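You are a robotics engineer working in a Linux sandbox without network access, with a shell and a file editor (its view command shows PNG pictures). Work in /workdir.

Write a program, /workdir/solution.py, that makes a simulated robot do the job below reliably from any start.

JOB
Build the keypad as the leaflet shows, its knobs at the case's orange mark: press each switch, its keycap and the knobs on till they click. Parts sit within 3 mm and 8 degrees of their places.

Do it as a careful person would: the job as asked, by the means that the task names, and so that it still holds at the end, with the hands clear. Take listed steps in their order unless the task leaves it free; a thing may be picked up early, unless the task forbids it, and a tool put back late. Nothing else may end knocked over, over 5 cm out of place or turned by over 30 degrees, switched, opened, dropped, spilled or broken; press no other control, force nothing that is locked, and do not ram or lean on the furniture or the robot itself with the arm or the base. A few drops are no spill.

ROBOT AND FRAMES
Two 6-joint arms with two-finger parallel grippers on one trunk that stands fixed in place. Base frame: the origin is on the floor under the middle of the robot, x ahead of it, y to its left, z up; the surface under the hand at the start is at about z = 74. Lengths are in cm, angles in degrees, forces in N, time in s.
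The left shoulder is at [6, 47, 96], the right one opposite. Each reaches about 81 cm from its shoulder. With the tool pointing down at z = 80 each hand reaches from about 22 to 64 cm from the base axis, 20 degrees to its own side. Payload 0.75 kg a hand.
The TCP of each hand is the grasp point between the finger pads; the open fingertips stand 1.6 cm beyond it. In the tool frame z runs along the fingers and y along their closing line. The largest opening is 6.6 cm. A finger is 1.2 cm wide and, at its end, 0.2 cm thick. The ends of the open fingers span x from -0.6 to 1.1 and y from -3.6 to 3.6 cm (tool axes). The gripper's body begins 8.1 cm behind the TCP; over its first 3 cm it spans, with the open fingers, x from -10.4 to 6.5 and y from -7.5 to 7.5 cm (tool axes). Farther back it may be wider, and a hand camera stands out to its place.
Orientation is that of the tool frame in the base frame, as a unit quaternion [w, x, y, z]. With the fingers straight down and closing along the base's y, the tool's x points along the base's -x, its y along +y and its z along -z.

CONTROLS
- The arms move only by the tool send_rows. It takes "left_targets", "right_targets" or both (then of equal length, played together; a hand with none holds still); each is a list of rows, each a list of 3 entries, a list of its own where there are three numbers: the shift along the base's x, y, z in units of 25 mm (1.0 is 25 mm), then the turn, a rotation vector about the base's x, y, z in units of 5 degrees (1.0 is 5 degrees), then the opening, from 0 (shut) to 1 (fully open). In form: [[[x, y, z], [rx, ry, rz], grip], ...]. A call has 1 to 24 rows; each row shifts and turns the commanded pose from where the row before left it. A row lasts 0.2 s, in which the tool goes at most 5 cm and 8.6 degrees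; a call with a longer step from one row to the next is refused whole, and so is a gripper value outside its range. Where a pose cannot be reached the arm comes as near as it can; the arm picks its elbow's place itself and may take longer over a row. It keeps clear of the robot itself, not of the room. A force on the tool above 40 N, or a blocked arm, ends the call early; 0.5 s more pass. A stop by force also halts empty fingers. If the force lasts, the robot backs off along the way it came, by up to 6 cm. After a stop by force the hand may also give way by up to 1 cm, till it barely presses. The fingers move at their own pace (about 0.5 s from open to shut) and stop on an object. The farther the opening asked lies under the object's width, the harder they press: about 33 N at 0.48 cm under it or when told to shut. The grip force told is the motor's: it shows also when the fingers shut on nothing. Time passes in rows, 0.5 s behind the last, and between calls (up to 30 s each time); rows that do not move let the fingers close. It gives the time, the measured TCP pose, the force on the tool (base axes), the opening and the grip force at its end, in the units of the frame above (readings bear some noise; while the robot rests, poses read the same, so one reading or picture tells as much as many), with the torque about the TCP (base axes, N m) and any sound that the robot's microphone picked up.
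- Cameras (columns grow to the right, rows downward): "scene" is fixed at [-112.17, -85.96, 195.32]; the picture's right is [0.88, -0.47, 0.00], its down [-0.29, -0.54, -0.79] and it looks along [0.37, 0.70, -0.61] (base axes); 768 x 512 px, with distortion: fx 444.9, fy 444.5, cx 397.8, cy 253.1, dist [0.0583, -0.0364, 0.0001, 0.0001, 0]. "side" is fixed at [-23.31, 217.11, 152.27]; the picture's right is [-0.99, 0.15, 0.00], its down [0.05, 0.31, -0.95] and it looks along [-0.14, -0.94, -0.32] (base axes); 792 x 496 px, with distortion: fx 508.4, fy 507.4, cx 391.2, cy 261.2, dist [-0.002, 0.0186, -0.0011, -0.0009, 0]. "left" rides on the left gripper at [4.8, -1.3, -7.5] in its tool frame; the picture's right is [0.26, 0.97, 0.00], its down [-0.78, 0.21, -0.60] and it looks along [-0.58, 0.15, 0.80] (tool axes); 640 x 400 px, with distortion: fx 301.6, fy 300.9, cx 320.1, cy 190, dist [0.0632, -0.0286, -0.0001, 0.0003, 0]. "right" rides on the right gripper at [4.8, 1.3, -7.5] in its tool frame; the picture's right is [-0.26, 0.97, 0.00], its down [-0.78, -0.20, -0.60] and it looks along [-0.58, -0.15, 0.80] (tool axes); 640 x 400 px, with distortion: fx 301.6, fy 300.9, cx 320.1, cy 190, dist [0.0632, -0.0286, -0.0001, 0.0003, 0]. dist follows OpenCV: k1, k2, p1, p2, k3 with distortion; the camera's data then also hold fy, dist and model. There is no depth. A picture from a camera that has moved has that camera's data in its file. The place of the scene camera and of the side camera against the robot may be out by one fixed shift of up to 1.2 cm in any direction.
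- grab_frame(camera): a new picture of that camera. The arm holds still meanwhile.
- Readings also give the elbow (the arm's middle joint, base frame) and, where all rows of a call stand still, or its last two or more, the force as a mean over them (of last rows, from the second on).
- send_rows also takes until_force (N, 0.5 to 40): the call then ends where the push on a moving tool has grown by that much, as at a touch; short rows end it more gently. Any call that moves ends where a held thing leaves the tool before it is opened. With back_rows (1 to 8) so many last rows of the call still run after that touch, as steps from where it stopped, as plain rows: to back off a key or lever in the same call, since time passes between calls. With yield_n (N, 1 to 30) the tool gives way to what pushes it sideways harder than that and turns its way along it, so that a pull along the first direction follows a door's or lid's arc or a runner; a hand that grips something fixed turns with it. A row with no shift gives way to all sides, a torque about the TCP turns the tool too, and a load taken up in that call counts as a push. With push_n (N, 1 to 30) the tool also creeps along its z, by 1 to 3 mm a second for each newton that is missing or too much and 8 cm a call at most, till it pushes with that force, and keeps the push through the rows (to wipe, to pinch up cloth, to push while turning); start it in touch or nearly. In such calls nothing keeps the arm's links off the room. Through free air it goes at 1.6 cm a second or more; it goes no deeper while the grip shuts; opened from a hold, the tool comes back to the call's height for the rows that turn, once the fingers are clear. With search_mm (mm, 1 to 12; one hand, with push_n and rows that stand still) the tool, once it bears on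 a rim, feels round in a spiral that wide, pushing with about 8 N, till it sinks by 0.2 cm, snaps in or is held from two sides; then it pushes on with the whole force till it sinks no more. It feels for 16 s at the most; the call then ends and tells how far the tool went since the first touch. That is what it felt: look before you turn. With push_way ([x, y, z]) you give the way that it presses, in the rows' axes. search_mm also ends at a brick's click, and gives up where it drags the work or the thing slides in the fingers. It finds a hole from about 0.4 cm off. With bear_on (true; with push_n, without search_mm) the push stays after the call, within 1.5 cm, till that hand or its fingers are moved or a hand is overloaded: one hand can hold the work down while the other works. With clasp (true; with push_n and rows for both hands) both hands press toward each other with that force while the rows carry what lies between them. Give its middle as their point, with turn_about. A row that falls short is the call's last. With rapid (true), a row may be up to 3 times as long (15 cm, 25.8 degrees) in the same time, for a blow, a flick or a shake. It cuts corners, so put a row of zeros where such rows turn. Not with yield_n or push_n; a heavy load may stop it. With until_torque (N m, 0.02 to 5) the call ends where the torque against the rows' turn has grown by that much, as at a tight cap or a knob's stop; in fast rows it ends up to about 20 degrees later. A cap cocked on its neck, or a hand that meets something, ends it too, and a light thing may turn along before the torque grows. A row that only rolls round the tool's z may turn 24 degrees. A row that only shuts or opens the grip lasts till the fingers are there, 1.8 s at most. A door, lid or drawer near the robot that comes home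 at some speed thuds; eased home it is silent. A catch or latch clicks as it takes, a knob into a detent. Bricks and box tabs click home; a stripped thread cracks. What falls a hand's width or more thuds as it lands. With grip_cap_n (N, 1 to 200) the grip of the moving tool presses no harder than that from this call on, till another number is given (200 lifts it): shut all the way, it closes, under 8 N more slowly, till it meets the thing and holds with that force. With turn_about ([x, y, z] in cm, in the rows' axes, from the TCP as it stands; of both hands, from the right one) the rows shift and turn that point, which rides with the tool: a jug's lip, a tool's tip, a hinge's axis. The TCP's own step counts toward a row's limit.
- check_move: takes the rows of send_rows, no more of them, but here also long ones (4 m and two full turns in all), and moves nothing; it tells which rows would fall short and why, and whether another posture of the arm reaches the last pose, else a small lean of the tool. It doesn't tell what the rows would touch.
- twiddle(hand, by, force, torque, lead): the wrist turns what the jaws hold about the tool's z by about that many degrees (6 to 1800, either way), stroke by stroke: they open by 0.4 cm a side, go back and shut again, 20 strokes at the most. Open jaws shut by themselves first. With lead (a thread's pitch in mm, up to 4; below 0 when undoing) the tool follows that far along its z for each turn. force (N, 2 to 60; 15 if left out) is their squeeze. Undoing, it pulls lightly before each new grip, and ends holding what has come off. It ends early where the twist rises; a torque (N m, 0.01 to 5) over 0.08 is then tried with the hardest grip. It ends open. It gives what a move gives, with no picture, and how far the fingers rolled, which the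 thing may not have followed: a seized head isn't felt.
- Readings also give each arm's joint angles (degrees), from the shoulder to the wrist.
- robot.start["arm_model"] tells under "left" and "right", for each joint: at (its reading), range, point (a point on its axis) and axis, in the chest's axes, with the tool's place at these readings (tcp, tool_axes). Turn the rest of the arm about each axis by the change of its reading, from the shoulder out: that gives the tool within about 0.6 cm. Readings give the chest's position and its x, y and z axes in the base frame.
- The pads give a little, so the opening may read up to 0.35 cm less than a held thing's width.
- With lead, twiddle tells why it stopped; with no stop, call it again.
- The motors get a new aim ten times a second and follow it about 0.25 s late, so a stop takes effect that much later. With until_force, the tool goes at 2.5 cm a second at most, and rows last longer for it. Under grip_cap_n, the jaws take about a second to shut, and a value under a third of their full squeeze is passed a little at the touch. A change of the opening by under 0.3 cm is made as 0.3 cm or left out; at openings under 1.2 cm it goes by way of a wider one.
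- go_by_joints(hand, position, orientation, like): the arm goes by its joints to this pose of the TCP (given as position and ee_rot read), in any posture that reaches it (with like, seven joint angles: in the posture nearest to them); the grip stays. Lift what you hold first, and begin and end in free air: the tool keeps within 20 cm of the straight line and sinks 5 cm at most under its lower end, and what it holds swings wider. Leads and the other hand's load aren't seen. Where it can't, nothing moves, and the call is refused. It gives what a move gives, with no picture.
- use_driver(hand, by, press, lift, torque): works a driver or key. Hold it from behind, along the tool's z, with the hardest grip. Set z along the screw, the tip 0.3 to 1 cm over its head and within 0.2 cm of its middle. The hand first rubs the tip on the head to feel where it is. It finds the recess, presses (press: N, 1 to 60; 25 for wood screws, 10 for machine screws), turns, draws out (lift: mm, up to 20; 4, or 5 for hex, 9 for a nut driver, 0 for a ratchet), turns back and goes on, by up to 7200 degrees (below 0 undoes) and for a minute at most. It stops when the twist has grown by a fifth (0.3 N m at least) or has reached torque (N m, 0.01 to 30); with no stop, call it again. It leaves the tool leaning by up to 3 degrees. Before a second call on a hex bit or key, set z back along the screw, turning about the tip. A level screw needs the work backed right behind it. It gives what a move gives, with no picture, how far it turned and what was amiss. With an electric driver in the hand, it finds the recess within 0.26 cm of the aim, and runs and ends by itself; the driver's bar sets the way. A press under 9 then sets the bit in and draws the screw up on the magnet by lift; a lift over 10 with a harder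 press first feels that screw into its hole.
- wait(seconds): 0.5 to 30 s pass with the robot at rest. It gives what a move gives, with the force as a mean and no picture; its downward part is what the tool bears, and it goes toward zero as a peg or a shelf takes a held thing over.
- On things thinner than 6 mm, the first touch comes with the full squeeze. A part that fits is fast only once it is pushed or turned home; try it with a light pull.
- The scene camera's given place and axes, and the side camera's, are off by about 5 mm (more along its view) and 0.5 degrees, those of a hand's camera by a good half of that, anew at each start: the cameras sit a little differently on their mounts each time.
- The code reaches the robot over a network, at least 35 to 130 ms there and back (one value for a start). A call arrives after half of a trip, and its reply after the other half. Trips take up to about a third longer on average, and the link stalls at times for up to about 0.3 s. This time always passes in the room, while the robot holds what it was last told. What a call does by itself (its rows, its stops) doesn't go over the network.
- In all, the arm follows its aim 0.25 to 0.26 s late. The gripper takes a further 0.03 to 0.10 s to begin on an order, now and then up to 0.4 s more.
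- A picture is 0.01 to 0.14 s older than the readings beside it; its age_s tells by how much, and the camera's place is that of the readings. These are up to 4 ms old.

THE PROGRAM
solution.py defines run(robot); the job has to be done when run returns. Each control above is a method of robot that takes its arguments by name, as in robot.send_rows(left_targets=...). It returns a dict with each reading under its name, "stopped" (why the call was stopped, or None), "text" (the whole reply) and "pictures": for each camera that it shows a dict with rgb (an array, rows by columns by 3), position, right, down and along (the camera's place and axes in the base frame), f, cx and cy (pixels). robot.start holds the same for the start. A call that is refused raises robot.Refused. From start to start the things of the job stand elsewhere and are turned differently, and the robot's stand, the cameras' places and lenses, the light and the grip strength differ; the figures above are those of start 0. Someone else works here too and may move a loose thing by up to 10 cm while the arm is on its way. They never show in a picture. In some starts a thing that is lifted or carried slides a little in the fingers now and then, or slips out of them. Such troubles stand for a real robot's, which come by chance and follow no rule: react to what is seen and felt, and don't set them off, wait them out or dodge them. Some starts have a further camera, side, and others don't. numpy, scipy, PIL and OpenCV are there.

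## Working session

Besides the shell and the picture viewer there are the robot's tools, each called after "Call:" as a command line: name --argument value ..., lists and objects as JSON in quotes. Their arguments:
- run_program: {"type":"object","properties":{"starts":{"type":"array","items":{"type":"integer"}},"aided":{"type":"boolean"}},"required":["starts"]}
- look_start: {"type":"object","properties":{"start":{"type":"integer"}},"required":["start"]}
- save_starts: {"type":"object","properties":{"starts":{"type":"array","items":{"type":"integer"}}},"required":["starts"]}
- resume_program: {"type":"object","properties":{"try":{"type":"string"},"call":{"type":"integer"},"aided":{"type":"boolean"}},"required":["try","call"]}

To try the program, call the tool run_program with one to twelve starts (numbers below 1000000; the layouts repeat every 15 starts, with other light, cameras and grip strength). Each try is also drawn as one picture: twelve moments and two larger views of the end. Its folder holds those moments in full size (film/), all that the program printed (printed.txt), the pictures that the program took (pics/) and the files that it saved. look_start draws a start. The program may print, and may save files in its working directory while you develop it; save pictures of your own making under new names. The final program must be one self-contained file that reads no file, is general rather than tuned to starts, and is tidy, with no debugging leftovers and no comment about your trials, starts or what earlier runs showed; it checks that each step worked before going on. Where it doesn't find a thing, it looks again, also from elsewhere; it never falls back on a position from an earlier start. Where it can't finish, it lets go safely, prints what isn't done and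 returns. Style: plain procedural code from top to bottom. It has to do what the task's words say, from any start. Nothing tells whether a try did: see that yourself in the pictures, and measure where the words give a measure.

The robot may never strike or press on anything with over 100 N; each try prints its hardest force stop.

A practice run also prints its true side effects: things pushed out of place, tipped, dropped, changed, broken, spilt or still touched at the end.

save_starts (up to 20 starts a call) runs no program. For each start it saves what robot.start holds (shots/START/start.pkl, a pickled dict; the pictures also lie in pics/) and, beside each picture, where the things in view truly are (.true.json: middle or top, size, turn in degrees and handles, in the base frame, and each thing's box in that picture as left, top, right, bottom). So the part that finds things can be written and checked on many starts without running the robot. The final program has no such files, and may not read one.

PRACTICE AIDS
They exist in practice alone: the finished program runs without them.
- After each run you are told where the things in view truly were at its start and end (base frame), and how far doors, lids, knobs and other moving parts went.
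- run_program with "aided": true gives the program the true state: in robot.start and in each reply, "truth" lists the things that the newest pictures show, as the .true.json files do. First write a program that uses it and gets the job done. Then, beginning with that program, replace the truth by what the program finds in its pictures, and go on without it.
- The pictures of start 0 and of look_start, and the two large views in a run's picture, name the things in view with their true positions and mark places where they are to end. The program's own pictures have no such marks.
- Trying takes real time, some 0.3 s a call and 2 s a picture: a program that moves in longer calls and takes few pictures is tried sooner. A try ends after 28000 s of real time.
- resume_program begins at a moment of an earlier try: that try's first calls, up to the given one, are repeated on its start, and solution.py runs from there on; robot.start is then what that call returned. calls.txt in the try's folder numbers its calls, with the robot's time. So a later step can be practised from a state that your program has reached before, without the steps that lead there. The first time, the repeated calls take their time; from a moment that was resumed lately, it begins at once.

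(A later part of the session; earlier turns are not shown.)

```bash
cd /workdir && ls && cat p1.py && cat exp.py && cat dev.py
```

```text
an1.py
an2.py
an3.py
an4.py
an5.py
an6.py
an7.py
b0.py
ba1.pkl
ba1.py
ba2.py
ba3.py
ba4.py
cal1.py
cal2.py
cams5.pkl
cams8.pkl
common.py
dev.py
dv.py
ef.py
exp.py
kin.py
lay.py
lg.py
mont.py
old
p1.py
pics
runs
shots
solution.py
start0
v
"""Builds the five-key pad: board, plate, switches, keycaps and knobs, in the leaflet's order.

Lengths are in cm. Poses are 4 x 4 matrices in the base frame. The pose of a hand is that of the
middle of its fingertips, with the axes of the tool frame.
"""
import itertools

import cv2
import numpy as np
from numpy import degrees, radians
from numpy.linalg import inv, norm
from scipy.spatial.transform import Rotation

# ---------------------------------------------------------------- the robot

SIDE = {"left": -1, "right": 1}
UPPER_ARM, FOREARM, WRIST_TO_TCP, ELBOW_KINK = 30.59, 30.0, 19.97, 11.22
TCP_TO_TIP = np.array([0.5, 0.0, 1.58])
WIDEST = 6.6
TABLE = 74.0
# How far each joint's aim lies beyond its reading (degrees) while the hand sinks slowly.
SINKING_LEAD = np.array([0, -0.35, -0.3, 0, -0.35, 0])

ROBOT = {}    # the robot and its latest readings
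HANDS = {}    # for each hand: its commanded pose, its opening and its calibration


class Trouble(Exception):
    """A step did not work."""


# ---------------------------------------------------------------- geometry

def frame(position=(0, 0, 0), turn=(0, 0, 0)):
    pose = np.eye(4)
    pose[:3, :3] = cv2.Rodrigues(np.array(turn, float))[0]
    pose[:3, 3] = position
    return pose


def level(position, yaw):
    return frame(position, [0, 0, radians(yaw)])


def raised(pose, height):
    return frame([0, 0, height]) @ pose


def pointing_down(position, yaw, lean=0.0):
    """A hand's pose: its camera looks toward yaw, and its fingers lean that way."""
    return level(position, yaw) @ frame(turn=[0, np.pi - radians(lean), 0])


def apply(pose, points):
    return np.asarray(points, float) @ pose[:3, :3].T + pose[:3, 3]


def turn_of(pose):
    return Rotation.from_matrix(pose[:3, :3]).as_rotvec()


def yaw_of(pose):
    return degrees(np.arctan2(pose[1, 0], pose[0, 0]))


def tilt_of(pose):
    return degrees(np.arccos(np.clip(pose[2, 2], -1, 1)))


def between(start, end, share):
    pose = frame(turn=share * turn_of(end @ inv(start))) @ start
    pose[:3, 3] = start[:3, 3] + share * (end[:3, 3] - start[:3, 3])
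    return pose


def eased(count):
    return 0.5 - 0.5 * np.cos(np.pi * np.arange(1, count + 1) / count)


# ---------------------------------------------------------------- kinematics
# Joints: waist, shoulder (from upright), elbow (from straight), forearm roll, wrist bend, hand roll.

def shoulder(hand):
    return np.array([6.0, -47.0 * SIDE[hand], 96.0])


def bearing(hand, point):
    x, y = (point - shoulder(hand))[:2]
    return degrees(np.arctan2(y, x))


def chain(hand, joints):
    """The hand's pose at these joint angles, and its Jacobian."""
    pose, points, axes = frame(shoulder(hand)), [], []
    for angle, axis, length in zip(joints, (2, 1, 1, 2, 1, 2), (0, UPPER_ARM, FOREARM, 0, 0, WRIST_TO_TCP)):
        points.append(pose[:3, 3])
        axes.append(pose[:3, axis])
        pose = pose @ frame(turn=np.eye(3)[axis] * angle)
        pose[:3, 3] += length * pose[:3, 2]
    pose = pose @ frame(TCP_TO_TIP)
    return pose, np.hstack([np.cross(axes, pose[:3, 3] - points), axes]).T


def forward(hand, joints):
    return chain(hand, joints)[0]


def wrist_of(pose):
    return pose[..., :3, 3] - pose[..., :3, :3] @ (TCP_TO_TIP + [0, 0, WRIST_TO_TCP])


def inverse(hand, pose):
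    """The joint angles for one pose or an array of them. Out of reach the elbow comes out straight."""
    x, y, z = np.moveaxis(wrist_of(pose) - shoulder(hand), -1, 0)
    square = x * x + y * y + z * z
    elbow = np.arccos(np.clip((square - UPPER_ARM ** 2 - FOREARM ** 2) / (2 * UPPER_ARM * FOREARM), -1, 1))
    waist = np.arctan2(y, x)
    upper = np.arctan2(np.hypot(x, y), z) - np.arctan2(FOREARM * np.sin(elbow), UPPER_ARM + FOREARM * np.cos(elbow))
    pitch = upper + elbow
    along = np.stack([np.cos(waist) * np.sin(pitch), np.sin(waist) * np.sin(pitch), np.cos(pitch)], -1)
    across = np.stack([-np.sin(waist), np.cos(waist), 0 * waist], -1)
    rest = np.stack([np.cross(across, along), across, along], -2) @ pose[..., :3, :3]
    return np.stack([waist, upper, elbow, np.arctan2(rest[..., 1, 2], rest[..., 0, 2]),
                     np.arccos(np.clip(rest[..., 2, 2], -1, 1)), np.arctan2(rest[..., 2, 1], -rest[..., 2, 0])], -1)


def true_pose(hand, joints):
    """Where the hand truly is when its joints read so."""
    return forward(hand, joints + HANDS[hand]["offsets"]) @ frame(HANDS[hand]["shift"])


def joints_for(hand, pose):
    """What the joints read when the hand truly is at this pose."""
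    return inverse(hand, pose @ frame(-HANDS[hand]["shift"])) - HANDS[hand]["offsets"]


def leeway(hand, pose):
    """How many degrees the arm keeps from its nearest limit at these poses; below zero it can't go there."""
    joints = degrees(joints_for(hand, pose))
    _, upper, elbow, forearm, bend, roll = np.moveaxis(joints, -1, 0)
    elbow = elbow + min(0.0, degrees(HANDS[hand]["offsets"][2]))
    nearest = np.min([pose[..., 0, :] @ [x, y, -11, 1] for x, y in ((-11.5, 0), (6, 0), (0, 7.5), (0, -7.5))], 0)
    return np.min([79 - upper, (elbow - 22) / 2, (135 - elbow) / 2, (110 - abs(forearm)) / 2, (bend - 18) / 1.5,
                   (118 - bend) * 2, (171 - abs(roll)) * 2, (nearest - 20) * 3], 0)


# ---------------------------------------------------------------- moving

def reading(hand, name):
    return ROBOT["reply"][f"{hand}_{name}"]


def read_pose(hand):
    w, x, y, z = reading(hand, "ee_rot")
    return frame(reading(hand, "position"), Rotation.from_quat([x, y, z, w]).as_rotvec()) @ frame(TCP_TO_TIP)


def read_joints(hand):
    """The joint angles, sharpened by the reading of the tool's pose."""
    told, side = reading(hand, "joint angles"), SIDE[hand]
    joints = radians([side * told[0], told[1] + ELBOW_KINK, told[3] - ELBOW_KINK,
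                      side * told[4], told[5], side * told[6]])
    pose, jacobian = chain(hand, joints)
    read = read_pose(hand)
    miss = np.r_[read[:3, 3] - pose[:3, 3], turn_of(read @ inv(pose))]
    weighted = jacobian.T / np.repeat([0.007, radians(0.06)], 3) ** 2
    return joints + np.linalg.solve(weighted @ jacobian + np.eye(6) / radians(0.035) ** 2, weighted @ miss)


def hand_pose(hand):
    return true_pose(hand, read_joints(hand))


def play(hand, aims, **options):
    """Sends one row for each commanded pose."""
    state, to_tcp = HANDS[hand], frame(-TCP_TO_TIP)
    for first in range(0, len(aims), 24):
        rows = []
        for aim in aims[first:first + 24]:
            shift = (aim @ to_tcp - state["aim"] @ to_tcp)[:3, 3]
            turn = degrees(turn_of(aim @ inv(state["aim"])))
            rows.append([(shift / 2.5).tolist(), (turn / 5).tolist(), state["opening"] / WIDEST])
            state["aim"] = aim
        ROBOT["reply"] = ROBOT["robot"].send_rows(**{hand + "_targets": rows}, **options)
        if ROBOT["reply"]["stopped"]:
            state["aim"] = read_pose(hand)
            raise Trouble(f"the {hand} hand was stopped")


def aim_for(hand, pose):
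    """The commanded pose that brings a sinking hand to this true pose."""
    if leeway(hand, pose) < -1.5:
        raise Trouble(f"the {hand} hand can't reach that far")
    return forward(hand, joints_for(hand, pose) + radians(SINKING_LEAD))


def glide(hand, pose, speed=4.0):
    """Moves along a straight line, starting and ending softly."""
    start, end = HANDS[hand]["aim"], aim_for(hand, pose)
    length = max(norm(end[:3, 3] - start[:3, 3]), 15 * norm(turn_of(end @ inv(start))))
    play(hand, [between(start, end, share) for share in eased(int(4 + 5 * length / speed))])


def travel(hand, pose):
    """A long way through free air."""
    aim = aim_for(hand, pose)
    waist, upper, elbow, forearm, bend, roll = degrees(inverse(hand, aim))
    x, y, z, w = Rotation.from_matrix(aim[:3, :3]).as_quat()
    side = SIDE[hand]
    like = [side * waist, upper - ELBOW_KINK, 0.0, elbow + ELBOW_KINK, side * forearm, bend, side * roll]
    try:
        ROBOT["reply"] = ROBOT["robot"].go_by_joints(
            hand=hand, position=apply(aim, -TCP_TO_TIP).tolist(), orientation=[w, x, y, z], like=like)
    except ROBOT["robot"].Refused as refusal:
        raise Trouble(f"the {hand} hand can't go there: {refusal}")
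    HANDS[hand]["aim"] = aim
    if ROBOT["reply"]["stopped"]:
        HANDS[hand]["aim"] = read_pose(hand)
        raise Trouble(f"the {hand} hand was stopped")


def set_fingers(hand, opening, **options):
    HANDS[hand]["opening"] = float(np.clip(opening, 0, WIDEST))
    play(hand, [HANDS[hand]["aim"]] * 2, **options)


def park(hand): travel(hand,pointing_down([32,-44*SIDE[hand],92],0))
def view_pose(hand,point,yaw,lean,back):
    return pointing_down(point,bearing(hand,point)+yaw,lean)@frame(back*np.array([.3,.1*SIDE[hand],-.95]))
def run(robot):
    ROBOT.update(robot=robot,reply=robot.start)
    for h in SIDE: HANDS[h]=dict(aim=read_pose(h),opening=6.6,offsets=np.zeros(6),shift=np.zeros(3))
    T={}
    def snap(h):
        ROBOT['reply']=robot.wait(seconds=.5)
        for t in robot.grab_frame(camera=h)['truth']: T[t['name']]=t
    park('left')
    for h in('right','left'):
        s=SIDE[h]
        for x,y,yaw in((38,-32,-10),(50,-30,20),(36,-14,10),(42,-10,45)):
            travel(h,pointing_down([x,y*s,91],yaw*s,-12 if x<42 else -5)); snap(h)
        if h=='right': P=[np.array(t['centre']) for n,t in T.items() if 'cap' in n or 'key switch' in n]
        else:
            b=T['keypad board']; P=[apply(level(b['centre'],b['yaw']),[-3,0,-.7])]
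            P=[P[0],P[0],np.array(T['keypad case']['centre'])]
        k=0
        for yaw,lean,back in((-150,-25,8),(-100,-5,11),(-50,-10,8),(0,15,8),(10,-20,12),(60,0,8),(110,-15,11),(155,-28,8),(140,-5,9)):
            for i in range(len(P)):
                V=view_pose(h,P[(k+i)%len(P)],yaw,lean,back)
                if leeway(h,V)>2: k+=i+1; travel(h,V); snap(h); break
            else: print('none',h,yaw)
        park(h)


import pickle, time
np.set_printoptions(precision=2,suppress=True,linewidth=200)
LOG=[]
class Spy:
    def __init__(s,r): s.r=r; s.start=r.start; s.Refused=r.Refused; s.n=0
    def __getattr__(s,name):
        def f(**kw):
            r=getattr(s.r,name)(**kw); s.n+=1
            import inspect
            LOG.append(dict(name=name,kw=kw,r=r,n=s.n,tag=[x.function for x in inspect.stack(0)[1:7]],cmd={h:HANDS[h]['aim'].copy() for h in HANDS})); return r
        return f
_run=run
def run(robot):
    try: _run(Spy(robot))
    finally: pickle.dump(dict(log=LOG,start=robot.start,notes=globals().get('NOTES')),open('log.pkl','wb'))
```

```bash
cd /workdir && cat lg.py && cat dv.py && cat ef.py && cat ba3.py
```

```text
import pickle,glob,sys,cv2,numpy as np
from dv import tile,zoom
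def load(run):
    d=pickle.load(open(sorted(glob.glob(f'runs/{run}*/log.pkl'))[0],'rb')); last=d['start']; P=[]
    for i,e in enumerate(d['log']):
        if e['name']=='grab_frame': h=e['kw']['camera']; P.append(dict(i=i,h=h,pic=e['r']['pictures'][h],r=last,tag=e.get('tag'),truth=e['r'].get('truth')))
        elif 'left_position' in e['r']: last=e['r']
    return d,P
if __name__=='__main__':
    d,P=load(sys.argv[1]); ids=eval(sys.argv[2]); box=eval(sys.argv[3]) if len(sys.argv)>3 else (0,0,640,400); cols=int(sys.argv[4]) if len(sys.argv)>4 else 3
    ims=[zoom(P[i]['pic']['rgb'],box,1500/cols/(box[2]-box[0]),gamma=.7,ticks=False) for i in ids]
    for i,im in zip(ids,ims): cv2.putText(im,str(i),(5,20),0,.6,(0,255,255),2)
    tile(ims,cols,sys.argv[5] if len(sys.argv)>5 else 'v/a.png')
def scatter(sets,title='',size=(370,280),xr=None,yr=None):
    im=np.full((size[1],size[0],3),255,np.uint8); X=np.concatenate([s[0] for s in sets]); Y=np.concatenate([s[1] for s in sets])
    xr=xr or(X.min(),X.max()); yr=yr or(Y.min(),Y.max())
    f=lambda x,y:(int(30+(x-xr[0])/(xr[1]-xr[0])*(size[0]-40)),int(size[1]-20-(y-yr[0])/(yr[1]-yr[0])*(size[1]-30)))
    def ticks(r):
        s=10**np.floor(np.log10((r[1]-r[0])/3)); s*=[m for m in(1,2,5,10) if (r[1]-r[0])/s/m<10][0]; return np.arange(np.ceil(r[0]/s),r[1]/s)*s
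    for t in ticks(xr): cv2.line(im,f(t,yr[0]),f(t,yr[1]),(215,)*3); cv2.putText(im,'%g'%round(t,4),(f(t,0)[0]-10,size[1]-5),0,.35,(0,0,0))
    for t in ticks(yr): cv2.line(im,f(xr[0],t),f(xr[1],t),(215,)*3); cv2.putText(im,'%g'%round(t,4),(0,f(0,t)[1]+4),0,.35,(0,0,0))
    for s,c in zip(sets,[(0,0,255),(255,0,0),(0,160,0),(0,0,0),(255,0,255),(0,160,255),(160,160,0),(120,120,120)]*4):
        for x,y in zip(s[0],s[1]): cv2.circle(im,f(x,y),2,c,-1)
    cv2.putText(im,title,(40,15),0,.45,(0,0,0)); return im
import pickle,cv2,numpy as np
np.set_printoptions(precision=3,suppress=True,linewidth=200)
def load(run):
    import glob
    d=pickle.load(open(glob.glob(f'runs/{run:03d}_*/log.pkl')[0] if isinstance(run,int) else f'runs/{run}/log.pkl','rb'))
    return d,[e for e in d['log'] if 'pic' in e]
def zoom(rgb,box,s,lines=(),pts=(),gamma=1.0,flip=True,ticks=True):
    x0,y0,x1,y1=[int(b) for b in box]
    pad=cv2.copyMakeBorder(rgb,400,400,400,400,cv2.BORDER_CONSTANT)
    im=cv2.resize(np.ascontiguousarray(pad[y0+400:y1+400,x0+400:x1+400,::-1]),None,fx=s,fy=s,interpolation=cv2.INTER_CUBIC)
    if gamma!=1: im=(255*(im/255.)**gamma).astype(np.uint8)
    f=lambda u:np.round(((np.clip(np.array(u),-3000,3000)-[x0,y0]+0.5)*s-0.5)*16).astype(np.int32)
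    for u,c in lines: cv2.polylines(im,[f(u)],False,c,1,cv2.LINE_AA,4)
    for u,c in pts:
        for v in f(u): cv2.circle(im,tuple(int(a) for a in v),10,c,-1,cv2.LINE_AA,4)
    if flip: im=np.ascontiguousarray(im[::-1,::-1])
    if ticks:
        st=20 if s>2.5 else 50
        for x in range((x0//st+1)*st,x1,st):
            X=int((x1-x-0.5)*s if flip else (x-x0+.5)*s); cv2.line(im,(X,0),(X,6),(0,255,255)); cv2.putText(im,str(x),(X-10,16),0,0.35,(0,255,255))
        for y in range((y0//st+1)*st,y1,st):
            Y=int((y1-y-0.5)*s if flip else (y-y0+.5)*s); cv2.line(im,(0,Y),(6,Y),(0,255,255)); cv2.putText(im,str(y),(8,Y+4),0,0.35,(0,255,255))
    return im
def tile(ims,cols,out='v/a.png'):
    h=max(i.shape[0] for i in ims); w=max(i.shape[1] for i in ims)
    ims=[cv2.copyMakeBorder(i,0,h-i.shape[0]+2,0,w-i.shape[1]+2,cv2.BORDER_CONSTANT) for i in ims]
    while len(ims)%cols: ims.append(np.zeros_like(ims[0]))
    cv2.imwrite(out,np.vstack([np.hstack(ims[i:i+cols]) for i in range(0,len(ims),cols)]))
def campose(pic):
    u,_,v=np.linalg.svd(np.array([pic['right'],pic['down'],pic['along']]).T); T=np.eye(4); T[:3,:3]=u@v; T[:3,3]=pic['position']; return T
def proj(pic,Xc):
    x=Xc[...,0]/Xc[...,2]; y=Xc[...,1]/Xc[...,2]; k1,k2,p1,p2,k3=pic['dist']; r=np.minimum(x*x+y*y,2.5); g=1+r*(k1+r*(k2+r*k3))
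    return np.stack([pic['f']*(x*g+2*p1*x*y+p2*(r+2*x*x))+pic['cx'],pic['fy']*(y*g+p1*(r+2*y*y)+2*p2*x*y)+pic['cy']],-1)
def ap(T,X): return np.asarray(X)@T[:3,:3].T+T[:3,3]
def pose(x,y,z,yaw):
    c,s=np.cos(np.radians(yaw)),np.sin(np.radians(yaw)); return np.array([[c,-s,0,x],[s,c,0,y],[0,0,1,z],[0,0,0,1.]])
inv=np.linalg.inv
def rect(cx,cy,hx,hy,z): return np.array([[cx-hx,cy-hy,z],[cx+hx,cy-hy,z],[cx+hx,cy+hy,z],[cx-hx,cy+hy,z],[cx-hx,cy-hy,z]],float)
def tr(e):
    out={}
    for t in e['truth']:
        n=t['name']; out[n+'2' if n in out else n]=t
    return out
from dv import *
from kin import rotv,logR
from scipy.optimize import least_squares
def unproj(pic,u):
    K=np.array([[pic['f'],0,pic['cx']],[0,pic['fy'],pic['cy']],[0,0,1]])
    x=cv2.undistortPoints(np.array(u,float).reshape(-1,1,2),K,np.array(pic['dist'],float)).reshape(-1,2)
    return np.c_[x,np.ones(len(x))]
def se3(v):
    T=np.eye(4); T[:3,:3]=rotv(np.array(v[3:6],float)); T[:3,3]=v[:3]; return T
def vec(T): return np.r_[T[:3,3],np.degrees(logR(T[:3,:3]))]
def loop(P): return np.stack([P[:-1],P[1:]],1)
def samples(segs,step):
    I=[];S=[]
    for i,(a,b) in enumerate(segs):
        n=max(1,int(np.linalg.norm(b-a)/step)-1); I+=[i]*n; S+=list((np.arange(n)+1)/(n+1))
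    return np.array(I),np.array(S)
def pts(segs,I,S):
    d=segs[I,1]-segs[I,0]; return segs[I,0]+d*S[:,None],d/np.linalg.norm(d,axis=1)[:,None]
def measure(pic,T,X,D,L,mask=None,pol=None,minimum=3):
    img=pic.setdefault('_f',pic['rgb'].astype(np.float32))
    Xc=ap(T,X); u=proj(pic,Xc); t=proj(pic,ap(T,X+D*0.01))-u; t/=np.linalg.norm(t,axis=1)[:,None]+1e-12; n=np.c_[-t[:,1],t[:,0]]
    k=np.arange(-L-1.5,L+1.6,0.5)
    pr=0
    for w in(-1,0,1):
        g=(u[:,None]+n[:,None]*k[None,:,None]+t[:,None]*w).astype(np.float32)
        pr=pr+cv2.remap(img,g[...,0],g[...,1],cv2.INTER_CUBIC,borderMode=cv2.BORDER_REPLICATE)/3
    gr=(pr[:,3:]-pr[:,:-3])/1.5; kk=(k[3:]+k[:-3])/2; m=np.linalg.norm(gr,axis=2)/1.73
    if pol is not None: m=m*((gr.sum(2)*pol[:,None])>=0)
    pk=(m[:,1:-1]>=m[:,:-2])&(m[:,1:-1]>m[:,2:])
    sc=np.sqrt(m[:,1:-1])*pk*np.exp(-0.5*(kk[1:-1]/(0.8*L))**2); j=sc.argmax(1)+1; r=np.arange(len(u))
    a,b,c=m[r,j-1],m[r,j],m[r,j+1]; off=kk[j]+0.25*(a-c)/np.minimum(a-2*b+c,-1e-6)*(sc.max(1)>0)
    ok=(sc.max(1)>0)&(b>minimum)&(Xc[:,2]>1)&(u[:,0]>3)&(u[:,0]<img.shape[1]-4)&(u[:,1]>3)&(u[:,1]<img.shape[0]-4)
    v=u+n*off[:,None]
    if mask is not None:
        for q in (u,v):
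            ui=np.clip(np.round(q).astype(int),0,[img.shape[1]-1,img.shape[0]-1]); ok&=~mask[ui[:,1],ui[:,0]]
    return v,n,ok,b
def fitpose(pic,T,X,D,mask,Ls=(8,5,3,2,2),pol=None,vis=None):
    for L in Ls:
        v,n,ok,b=measure(pic,T,X,D,L,mask,pol)
        if vis is not None: ok&=vis(inv(T)[:3,3])
        f=lambda p:np.r_[((proj(pic,ap(se3(p)@T,X[ok]))-v[ok])*n[ok]).sum(1),p*[.5,.5,.5,10,10,10]]
        s=least_squares(f,np.zeros(6),loss='cauchy',f_scale=L/4,x_scale=[1,1,1,.05,.05,.05]); T=se3(s.x)@T
    return T,np.median(np.abs(s.fun)),ok.sum()
def fmask(P,h):
    m=np.sort(np.array([e['pic']['rgb'].max(2) for e in P if e['h']==h]),0)[-3]<85
    return cv2.dilate(cv2.morphologyEx(m.astype(np.uint8),cv2.MORPH_CLOSE,np.ones((15,15))),np.ones((7,7)))>0
HUE=dict(red=2,yellow=44,green=125,blue=218,purple=285)
def blobs(rgb,amin=40):
    g=np.median(rgb[rgb.max(2)>70],axis=0); im=np.clip(rgb/g*0.55,0,1).astype(np.float32); hsv=cv2.cvtColor(im,cv2.COLOR_RGB2HSV); out={}
    for c,h in HUE.items():
        m=(np.abs((hsv[...,0]-h+180)%360-180)<(10 if c in('red','yellow') else 25))&(hsv[...,1]>(0.6 if c in('red','yellow') else 0.4))&(hsv[...,2]>0.2)
        n,lab,st,ce=cv2.connectedComponentsWithStats(m.astype(np.uint8)); out[c]=[ce[i] for i in range(1,n) if st[i,4]>amin and st[i,1]>0]
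    return out
class Sol: pass
def gn(f,z,scale=None,n=6,damp=1e-6):
    z=np.array(z,float)
    for it in range(n):
        r=f(z); J=np.array([(f(z+e*1e-5)-r)/1e-5 for e in np.eye(len(z))]).T
        w=np.ones(len(r)) if scale is None else 1/(1+(r/scale)**2)
        H=J.T@(J*w[:,None])+damp*np.eye(len(z)); z=z-np.linalg.solve(H,J.T@(w*r))
    s=Sol(); s.x=z; s.fun=f(z); s.sd=np.sqrt(np.diag(inv(H))); return s
def triang(obs):
    A=0;b=0
    for C,pic,u in obs:
        r=C[:3,:3]@unproj(pic,u)[0]; r/=np.linalg.norm(r); N=np.eye(3)-np.outer(r,r); A=A+N; b=b+N@C[:3,3]
    return np.linalg.solve(A,b)
def onplane(C,pic,u,k,val):
    r=unproj(pic,u)@C[:3,:3].T; return C[:3,3]+r*((val-C[k,3])/r[:,k])[:,None]
def ring(x0,x1,y0,y1,z): return np.array([[x0,y0,z],[x1,y0,z],[x1,y1,z],[x0,y1,z]],float)
def sq(h,z,x=0,hy=None):
    hy=h if hy is None else hy
    return ring(x-h,x+h,-hy,hy,z)
def circ(r,z,x=0,n=24):
    a=np.arange(n)*2*np.pi/n; return np.c_[x+r*np.cos(a),r*np.sin(a),np.full(n,z)]
def outline(r): return np.stack([r,np.roll(r,-1,0)],1)
def posts(a,b): return np.stack([a,b],1)
def planes(a,b):
    n=np.cross(np.roll(a,-1,0)-a,b-a); n/=np.linalg.norm(n,axis=1)[:,None]
    return np.vstack([np.c_[n,-(n*a).sum(1)],[0,0,-1,a[0,2]],[0,0,1,-b[0,2]]])
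def hidden(solids,X,eye,shrink=0.01):
    h=np.zeros(len(X),bool)
    for pl in solids:
        a=X@pl[:,:3].T+pl[:,3]+shrink; b=(eye-X)@pl[:,:3].T; b=np.where(np.abs(b)<1e-9,1e-9,b); t=-a/b
        h|=np.maximum(np.where(b<0,t,-1e9).max(1),0)<np.minimum(np.where(b>0,t,1e9).min(1),1)
    return h
def shapeba(views,model,p0,names,step=0.2,Ls=(4,3,2,2),prior=(.05,.002),sd=0.15,minimum=3):
    p=np.array(p0,float); Ts=[v[1] for v in views]; z=np.r_[p,np.zeros(6*len(Ts))]; n0=len(p)
    for L in Ls:
        segs,sol=model(z[:n0]); I,S=samples(segs,step); X,D=pts(segs,I,S); M=[]
        for k,(pic,T,mask) in enumerate(views):
            T=se3(z[n0+6*k:][:6])@T; v,n,ok,b=measure(pic,T,X,D,L,mask,minimum=minimum); M.append((v,n,ok&~hidden(sol,X,inv(T)[:3,3])))
        def f(z):
            X=pts(model(z[:n0])[0],I,S)[0]
            return np.concatenate([((proj(views[k][0],ap(se3(z[n0+6*k:][:6])@Ts[k],X[ok]))-v[ok])*n[ok]).sum(1) for k,(v,n,ok) in enumerate(M)]+[(z[:n0]-p0)/sd*.3]*10+[(z[n0:].reshape(-1,6)/np.repeat(prior,3)).ravel()*.3]*10)
        s=gn(f,z,L/3,3); z=s.x
    print({n:round(float(v),3) for n,v in zip(names,z)},'med',np.median(np.abs(s.fun)).round(3)); print('sd',s.sd[:n0])
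    return z[:n0],[se3(z[n0+6*k:][:6])@T for k,T in enumerate(Ts)]
def overlay(pic,T,segs,sol,at,rad,size,gamma=0.7,step=0.1):
    I,S=samples(segs,step); X,D=pts(segs,I,S); X=X[~hidden(sol,X,inv(T)[:3,3])]
    u=proj(pic,ap(T,at)); r=300*rad/ap(T,at)[2]
    return zoom(pic['rgb'],(u[0]-r,u[1]-r,u[0]+r,u[1]+r),size/2/r,pts=[(proj(pic,ap(T,X)),(0,255,0))],gamma=gamma,ticks=False)
from ef import *
from kin import R_of
def T_of(p,R): T=np.eye(4); T[:3,:3]=R; T[:3,3]=p; return T
S=[pickle.load(open(f'shots/{i}/start.pkl','rb')) for i in list(range(15))+[15,22,37,1000]]
M={}
for h in('left','right'):
    Ms=[inv(T_of(s[h+'_position'],R_of(s[h+'_ee_rot'])))@campose(s['pictures'][h]) for s in S]; M[h]=np.mean(Ms,0); print(np.array2string(M[h][:3],precision=4),np.std(Ms,0).max())
d,P=load(8)
a=lambda X,Y,k:(500-(X-782*(k%2)-39)/1.95,250-(Y-450*(k//2)-97)/1.95)
cor={'A+':[(197,338),(1063,316),(311,758),(1123,752)],'B+':[(200,398),(1072,375),(322,816),(1137,808)],'A-':[(583,244),(1294,262),(485,717),(1238,723)],'B-':[(611,293),(1318,312),(507,768),(1260,776)]}
for n,us in cor.items():
    s=1 if n[1]=='+' else -1
    print(n,triang([(pose(0,-s*P[i]['r']['right_gripper_width']/2,0,0)@M['right'],P[i]['pic'],a(*u,k)) for k,(i,u) in enumerate(zip((6,8,9,10),us))]))
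for h in M:
    print(h,np.array([vec(inv(M[h])@inv(T_of(s[h+'_position'],R_of(s[h+'_ee_rot'])))@campose(s['pictures'][h])) for s in S]).std(0))
    V=np.array([vec(inv(M[h])@inv(T_of(e['r'][h+'_position'],R_of(e['r'][h+'_ee_rot'])))@campose(e['pic'])) for e in P if e['h']==h]); print('  run',V.mean(0),V.std(0))
par=dict(xa=.2,xb=1.2,zt=1.08,y0=0,da=0.15,ox=.1,oy=.5,th=.1,mx=0,my=0,mz=0,yr=-.12,dy=0)
def fingers(p,w,far=None):
    xa,xb,zt,y0,da,ox,oy,th,mx,my,mz,yr,dy=p; E=[]
    for s in(1,-1):
        y=w/2+y0
        E+=[[[xa,s*y,zt],[xb,s*y,zt]],[[xa,s*y,zt],[xa-3*da,s*(y+3*dy),zt-3]],[[xb,s*(y+th),zt],[xb+2*ox,s*(y+th+2*oy),zt-2]]]
    return np.array(E)
z=np.array(list(par.values())); z0=z.copy(); I,Sx=samples(fingers(z,6),0.1)
def Tm(z,h): return inv(M[h])@(pose(*z[8:11],0) if h=='left' else pose(0,z[11],0,0))
ids=[0,1,2,3,6,7,8,9]
for L in(14,10,6,4,2,2):
    Ms=[measure(P[i]['pic'],Tm(z,P[i]['h']),*pts(fingers(z,P[i]['r'][P[i]['h']+'_gripper_width']),I,Sx),L,minimum=15) for i in ids]
    f=lambda z:np.concatenate([((proj(P[i]['pic'],ap(Tm(z,P[i]['h']),pts(fingers(z,P[i]['r'][P[i]['h']+'_gripper_width']),I,Sx)[0][ok]))-v[ok])*n[ok]).sum(1) for i,(v,n,ok,b) in zip(ids,Ms)]+[(z-z0)*.3]+[[(z[7]-.1)*30,z[12]*0]]*50)
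    s=gn(f,z,L/3); z=s.x
print(dict(zip(par,z.round(3).tolist())),np.median(np.abs(s.fun)),s.sd)
X,D=pts(fingers(z,6.59),I,Sx)
for h in M:
    out=[]
    for st in S:
        pic=st['pictures'][h]; m=np.zeros(6)
        for L in(25,20,14,10,6,3,2):
            v,n,ok,b=measure(pic,inv(M[h])@se3(m),X,D,L,minimum=12)
            s=gn(lambda m:np.r_[((proj(pic,ap(inv(M[h])@se3(m),X[ok]))-v[ok])*n[ok]).sum(1),np.tile(m*[.3,.3,.3,30,30,30],20)],m,L/3); m=s.x
        out.append(np.r_[vec(se3(m)),np.median(np.abs(s.fun[:ok.sum()]))])
    print(h,np.mean(out,0),np.std(out,0),np.max(out,0)[-1],out[0])
    print(np.array(out)[:,[0,1,2,5,6]].T.round(2))
ims=[]
for i in(0,3,6,9):
    X,D=pts(fingers(z,P[i]['r'][P[i]['h']+'_gripper_width']),I,Sx); ims.append(zoom(P[i]['pic']['rgb'],(120,70,520,270),1.7,pts=[(proj(P[i]['pic'],ap(Tm(z,P[i]['h']),X)),(0,255,0))],gamma=.5))
tile(ims,2)
```

Call:
run_program --starts '[1,3,22,0]' --aided true

```text
start 1: the program ran to its end; ended at 81 s after 78 calls; force stops 0; side effects: none; picture: runs/015_start1/film.png
truly, at the start (base frame, cm): keypad case middle [55.5, 2.9, 75.1], turned -140.0 degrees; keypad board middle [56.4, 24.7, 76.7], turned -84.0 degrees; switch plate middle [64.3, 25.5, 76.0], turned -84.0 degrees; red key switch middle [57.1, -30.3, 75.6], turned -102.0 degrees; green key switch middle [56.4, -33.8, 75.6], turned -102.0 degrees; purple key switch middle [57.9, -26.8, 75.6], turned -102.0 degrees; red keycap middle [57.8, -12.5, 74.5], turned 160.0 degrees; yellow keycap middle [45.5, -19.6, 74.5], turned -68.0 degrees; green keycap middle [52.5, -10.1, 74.5], turned -111.0 degrees; purple keycap middle [42.7, -25.4, 74.5], turned -96.0 degrees; brass knob middle [30.7, -15.4, 74.8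], turned -44.0 degrees; brass knob middle [47.1, -26.3, 74.8], turned 28.0 degrees; switch holder middle [57.9, -26.8, 74.4], turned -102.0 degrees; plate rest middle [60.4, 25.1, 74.9], turned -84.0 degrees
truly, at the end (base frame, cm): keypad case middle [55.5, 2.9, 75.1], turned -140.0 degrees; keypad board middle [56.4, 24.7, 76.7], turned -84.0 degrees; switch plate middle [64.3, 25.5, 76.0], turned -84.0 degrees; yellow key switch middle [59.3, -19.7, 75.6], turned -102.0 degrees; green key switch middle [56.4, -33.8, 75.6], turned -102.0 degrees; yellow keycap middle [45.5, -19.6, 74.5], turned -68.0 degrees; blue keycap middle [36.3, -33.1, 74.5], turned 96.0 degrees; purple keycap middle [42.7, -25.4, 74.5], turned -96.0 degrees; brass knob middle [30.7, -15.4, 74.8], turned -44.0 degrees; brass knob middle [47.1, -26.3, 74.8], turned 28.0 degrees; gold thumb nut middle [46.0, 65.0, 74.6], turned -90.0 degrees; lithium cell middle [53.8, 62.3, 77.6], turned -90.0 degrees; lithium cell middle [53.8, 67.5, 77.6], turned -90.0 degrees; switch holder middle [57.9, -26.8, 74.4], turned -102.0 degrees; lithium cell middle [59.2, 62.3, 77.6], turned -90.0 degrees; plate rest middle [60.4, 25.1, 74.9], turned -84.0 degrees
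none left 10

start 3: the program ran to its end; ended at 82 s after 81 calls; force stops 0; side effects: none; picture: runs/015_start3/film.png
truly, at the start (base frame, cm): keypad case middle [50.0, 12.3, 75.1], turned -28.0 degrees; keypad board middle [36.4, 30.2, 76.7], turned -56.0 degrees; switch plate middle [43.0, 34.8, 76.0], turned -56.0 degrees; red key switch middle [60.2, -20.8, 75.6], turned -93.0 degrees; green key switch middle [60.0, -24.4, 75.6], turned -93.0 degrees; blue key switch middle [60.5, -13.6, 75.6], turned -93.0 degrees; purple key switch middle [60.4, -17.2, 75.6], turned -93.0 degrees; red keycap middle [47.4, -9.7, 74.5], turned 98.0 degrees; yellow keycap middle [44.8, -21.3, 74.5], turned 103.0 degrees; green keycap middle [58.2, 0.3, 74.5], turned 110.0 degrees; blue keycap middle [47.1, -16.8, 74.5], turned -82.0 degrees; purple keycap middle [39.8, -19.3, 74.5], turned -73.0 degrees; brass knob middle [47.2, -4.1, 74.8], turned -9.0 degrees; brass knob middle [38.9, -4.3, 74.8], turned -19.0 degrees; switch holder middle [60.4, -17.2, 74.4], turned -93.0 degrees; plate rest middle [39.7, 32.5, 74.9], turned -56.0 degrees
truly, at the end (base frame, cm): keypad case middle [50.0, 12.3, 75.1], turned -28.0 degrees; keypad board middle [36.4, 30.2, 76.7], turned -56.0 degrees; switch plate middle [43.0, 34.8, 76.0], turned -56.0 degrees; blue key switch middle [60.5, -13.6, 75.6], turned -93.0 degrees; purple key switch middle [60.4, -17.2, 75.6], turned -93.0 degrees; purple keycap middle [39.8, -19.3, 74.5], turned -73.0 degrees; brass knob middle [47.2, -4.1, 74.8], turned -9.0 degrees; brass knob middle [38.9, -4.3, 74.8], turned -19.0 degrees; plate rest middle [39.7, 32.5, 74.9], turned -56.0 degrees; gold thumb nut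 middle [46.0, 70.0, 74.6], turned -90.0 degrees; lithium cell middle [53.8, 67.3, 77.6], turned -90.0 degrees; lithium cell middle [59.2, 67.3, 77.6], turned -90.0 degrees; lithium cell middle [53.8, 72.5, 77.6], turned -90.0 degrees; cell block middle [56.5, 72.5, 74.8], turned -90.0 degrees; lithium cell middle [59.2, 72.5, 77.6], turned -90.0 degrees; lithium cell middle [53.8, 77.7, 77.6], turned -90.0 degrees

start 22: the program ran to its end; ended at 84 s after 81 calls; force stops 0; side effects: none; picture: runs/015_start22/film.png
truly, at the start (base frame, cm): keypad case middle [51.0, 18.0, 75.1], turned 89.0 degrees; keypad board middle [46.5, 42.3, 76.7], turned -97.0 degrees; switch plate middle [54.4, 41.4, 76.0], turned -97.0 degrees; red key switch middle [58.1, -2.1, 75.6], turned -96.0 degrees; yellow key switch middle [59.2, 8.6, 75.6], turned -96.0 degrees; green key switch middle [57.7, -5.7, 75.6], turned -96.0 degrees; blue key switch middle [58.8, 5.0, 75.6], turned -96.0 degrees; purple key switch middle [58.5, 1.4, 75.6], turned -96.0 degrees; red keycap middle [45.1, -2.9, 74.5], turned -95.0 degrees; yellow keycap middle [36.6, -9.8, 74.5], turned -40.0 degrees; green keycap middle [40.6, 4.8, 74.5], turned 72.0 degrees; blue keycap middle [53.4, -15.4, 74.5], turned 144.0 degrees; purple keycap middle [40.9, -6.4, 74.5], turned -128.0 degrees; brass knob middle [31.3, -3.7, 74.8], turned -163.0 degrees; brass knob middle [43.6, -10.5, 74.8], turned 12.0 degrees; switch holder middle [58.5, 1.4, 74.4], turned -96.0 degrees
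truly, at the end (base frame, cm): keypad case middle [51.0, 18.0, 75.1], turned 89.0 degrees; keypad board middle [46.5, 42.3, 76.7], turned -97.0 degrees; switch plate middle [54.4, 41.4, 76.0], turned -97.0 degrees; red key switch middle [58.1, -2.1, 75.6], turned -96.0 degrees; yellow key switch middle [59.2, 8.6, 75.6], turned -96.0 degrees; green key switch middle [57.7, -5.7, 75.6], turned -96.0 degrees; blue key switch middle [58.8, 5.0, 75.6], turned -96.0 degrees; purple key switch middle [58.5, 1.4, 75.6], turned -96.0 degrees; red keycap middle [45.1, -2.9, 74.5], turned -95.0 degrees; yellow keycap middle [36.6, -9.8, 74.5], turned -40.0 degrees; green keycap middle [40.6, 4.8, 74.5], turned 72.0 degrees; blue keycap middle [53.4, -15.4, 74.5], turned 144.0 degrees; purple keycap middle [40.9, -6.4, 74.5], turned -128.0 degrees; brass knob middle [31.3, -3.7, 74.8], turned -163.0 degrees; brass knob middle [43.6, -10.5, 74.8], turned 12.0 degrees; plate rest middle [50.4, 41.9, 74.9], turned -97.0 degrees

start 0: the program ran to its end; ended at 80 s after 81 calls; force stops 0; side effects: none; picture: runs/015_start0/film.png
truly, at the start (base frame, cm): keypad case middle [50.3, 6.7, 75.1], turned -123.0 degrees; keypad board middle [42.5, 31.4, 76.7], turned -112.0 degrees; switch plate middle [50.0, 28.4, 76.0], turned -112.0 degrees; red key switch middle [60.4, -20.0, 75.6], turned -95.0 degrees; yellow key switch middle [61.3, -9.3, 75.6], turned -95.0 degrees; green key switch middle [60.1, -23.6, 75.6], turned -95.0 degrees; blue key switch middle [61.0, -12.8, 75.6], turned -95.0 degrees; purple key switch middle [60.7, -16.4, 75.6], turned -95.0 degrees; red keycap middle [47.4, -10.3, 74.5], turned 129.0 degrees; yellow keycap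 middle [51.5, -11.9, 74.5], turned 167.0 degrees; green keycap middle [53.9, -6.8, 74.5], turned -24.0 degrees; blue keycap middle [54.4, -22.9, 74.5], turned 54.0 degrees; purple keycap middle [45.8, -17.0, 74.5], turned -3.0 degrees; brass knob middle [34.7, -15.3, 74.8], turned -86.0 degrees; brass knob middle [36.2, -21.8, 74.8], turned -85.0 degrees; switch holder middle [60.7, -16.4, 74.4], turned -95.0 degrees
truly, at the end (base frame, cm): keypad case middle [50.3, 6.7, 75.1], turned -123.0 degrees; keypad board middle [42.5, 31.4, 76.7], turned -112.0 degrees; switch plate middle [50.0, 28.4, 76.0], turned -112.0 degrees; red keycap middle [47.4, -10.3, 74.5], turned 129.0 degrees; yellow keycap middle [51.5, -11.9, 74.5], turned 167.0 degrees; green keycap middle [53.9, -6.8, 74.5], turned -24.0 degrees; blue keycap middle [54.4, -22.9, 74.5], turned 54.0 degrees; purple keycap middle [45.8, -17.0, 74.5], turned -3.0 degrees; brass knob middle [34.7, -15.3, 74.8], turned -86.0 degrees; brass knob middle [36.2, -21.8, 74.8], turned -85.0 degrees; plate rest middle [46.2, 29.9, 74.9], turned -112.0 degrees; gold thumb nut middle [46.0, 70.0, 74.6], turned -90.0 degrees; lithium cell middle [53.8, 67.3, 77.6], turned -90.0 degrees; lithium cell middle [59.2, 67.3, 77.6], turned -90.0 degrees; lithium cell middle [53.8, 72.5, 77.6], turned -90.0 degrees; cell block middle [56.5, 72.5, 74.8], turned -90.0 degrees
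```

```bash
cd /workdir && python lg.py 015_start1 "list(range(13))" "(0,0,640,400)" 3 v/a.png && python lg.py 015_start1 "list(range(13,25))" "(0,0,640,400)" 3 v/b.png
```

```text
(no output)
```

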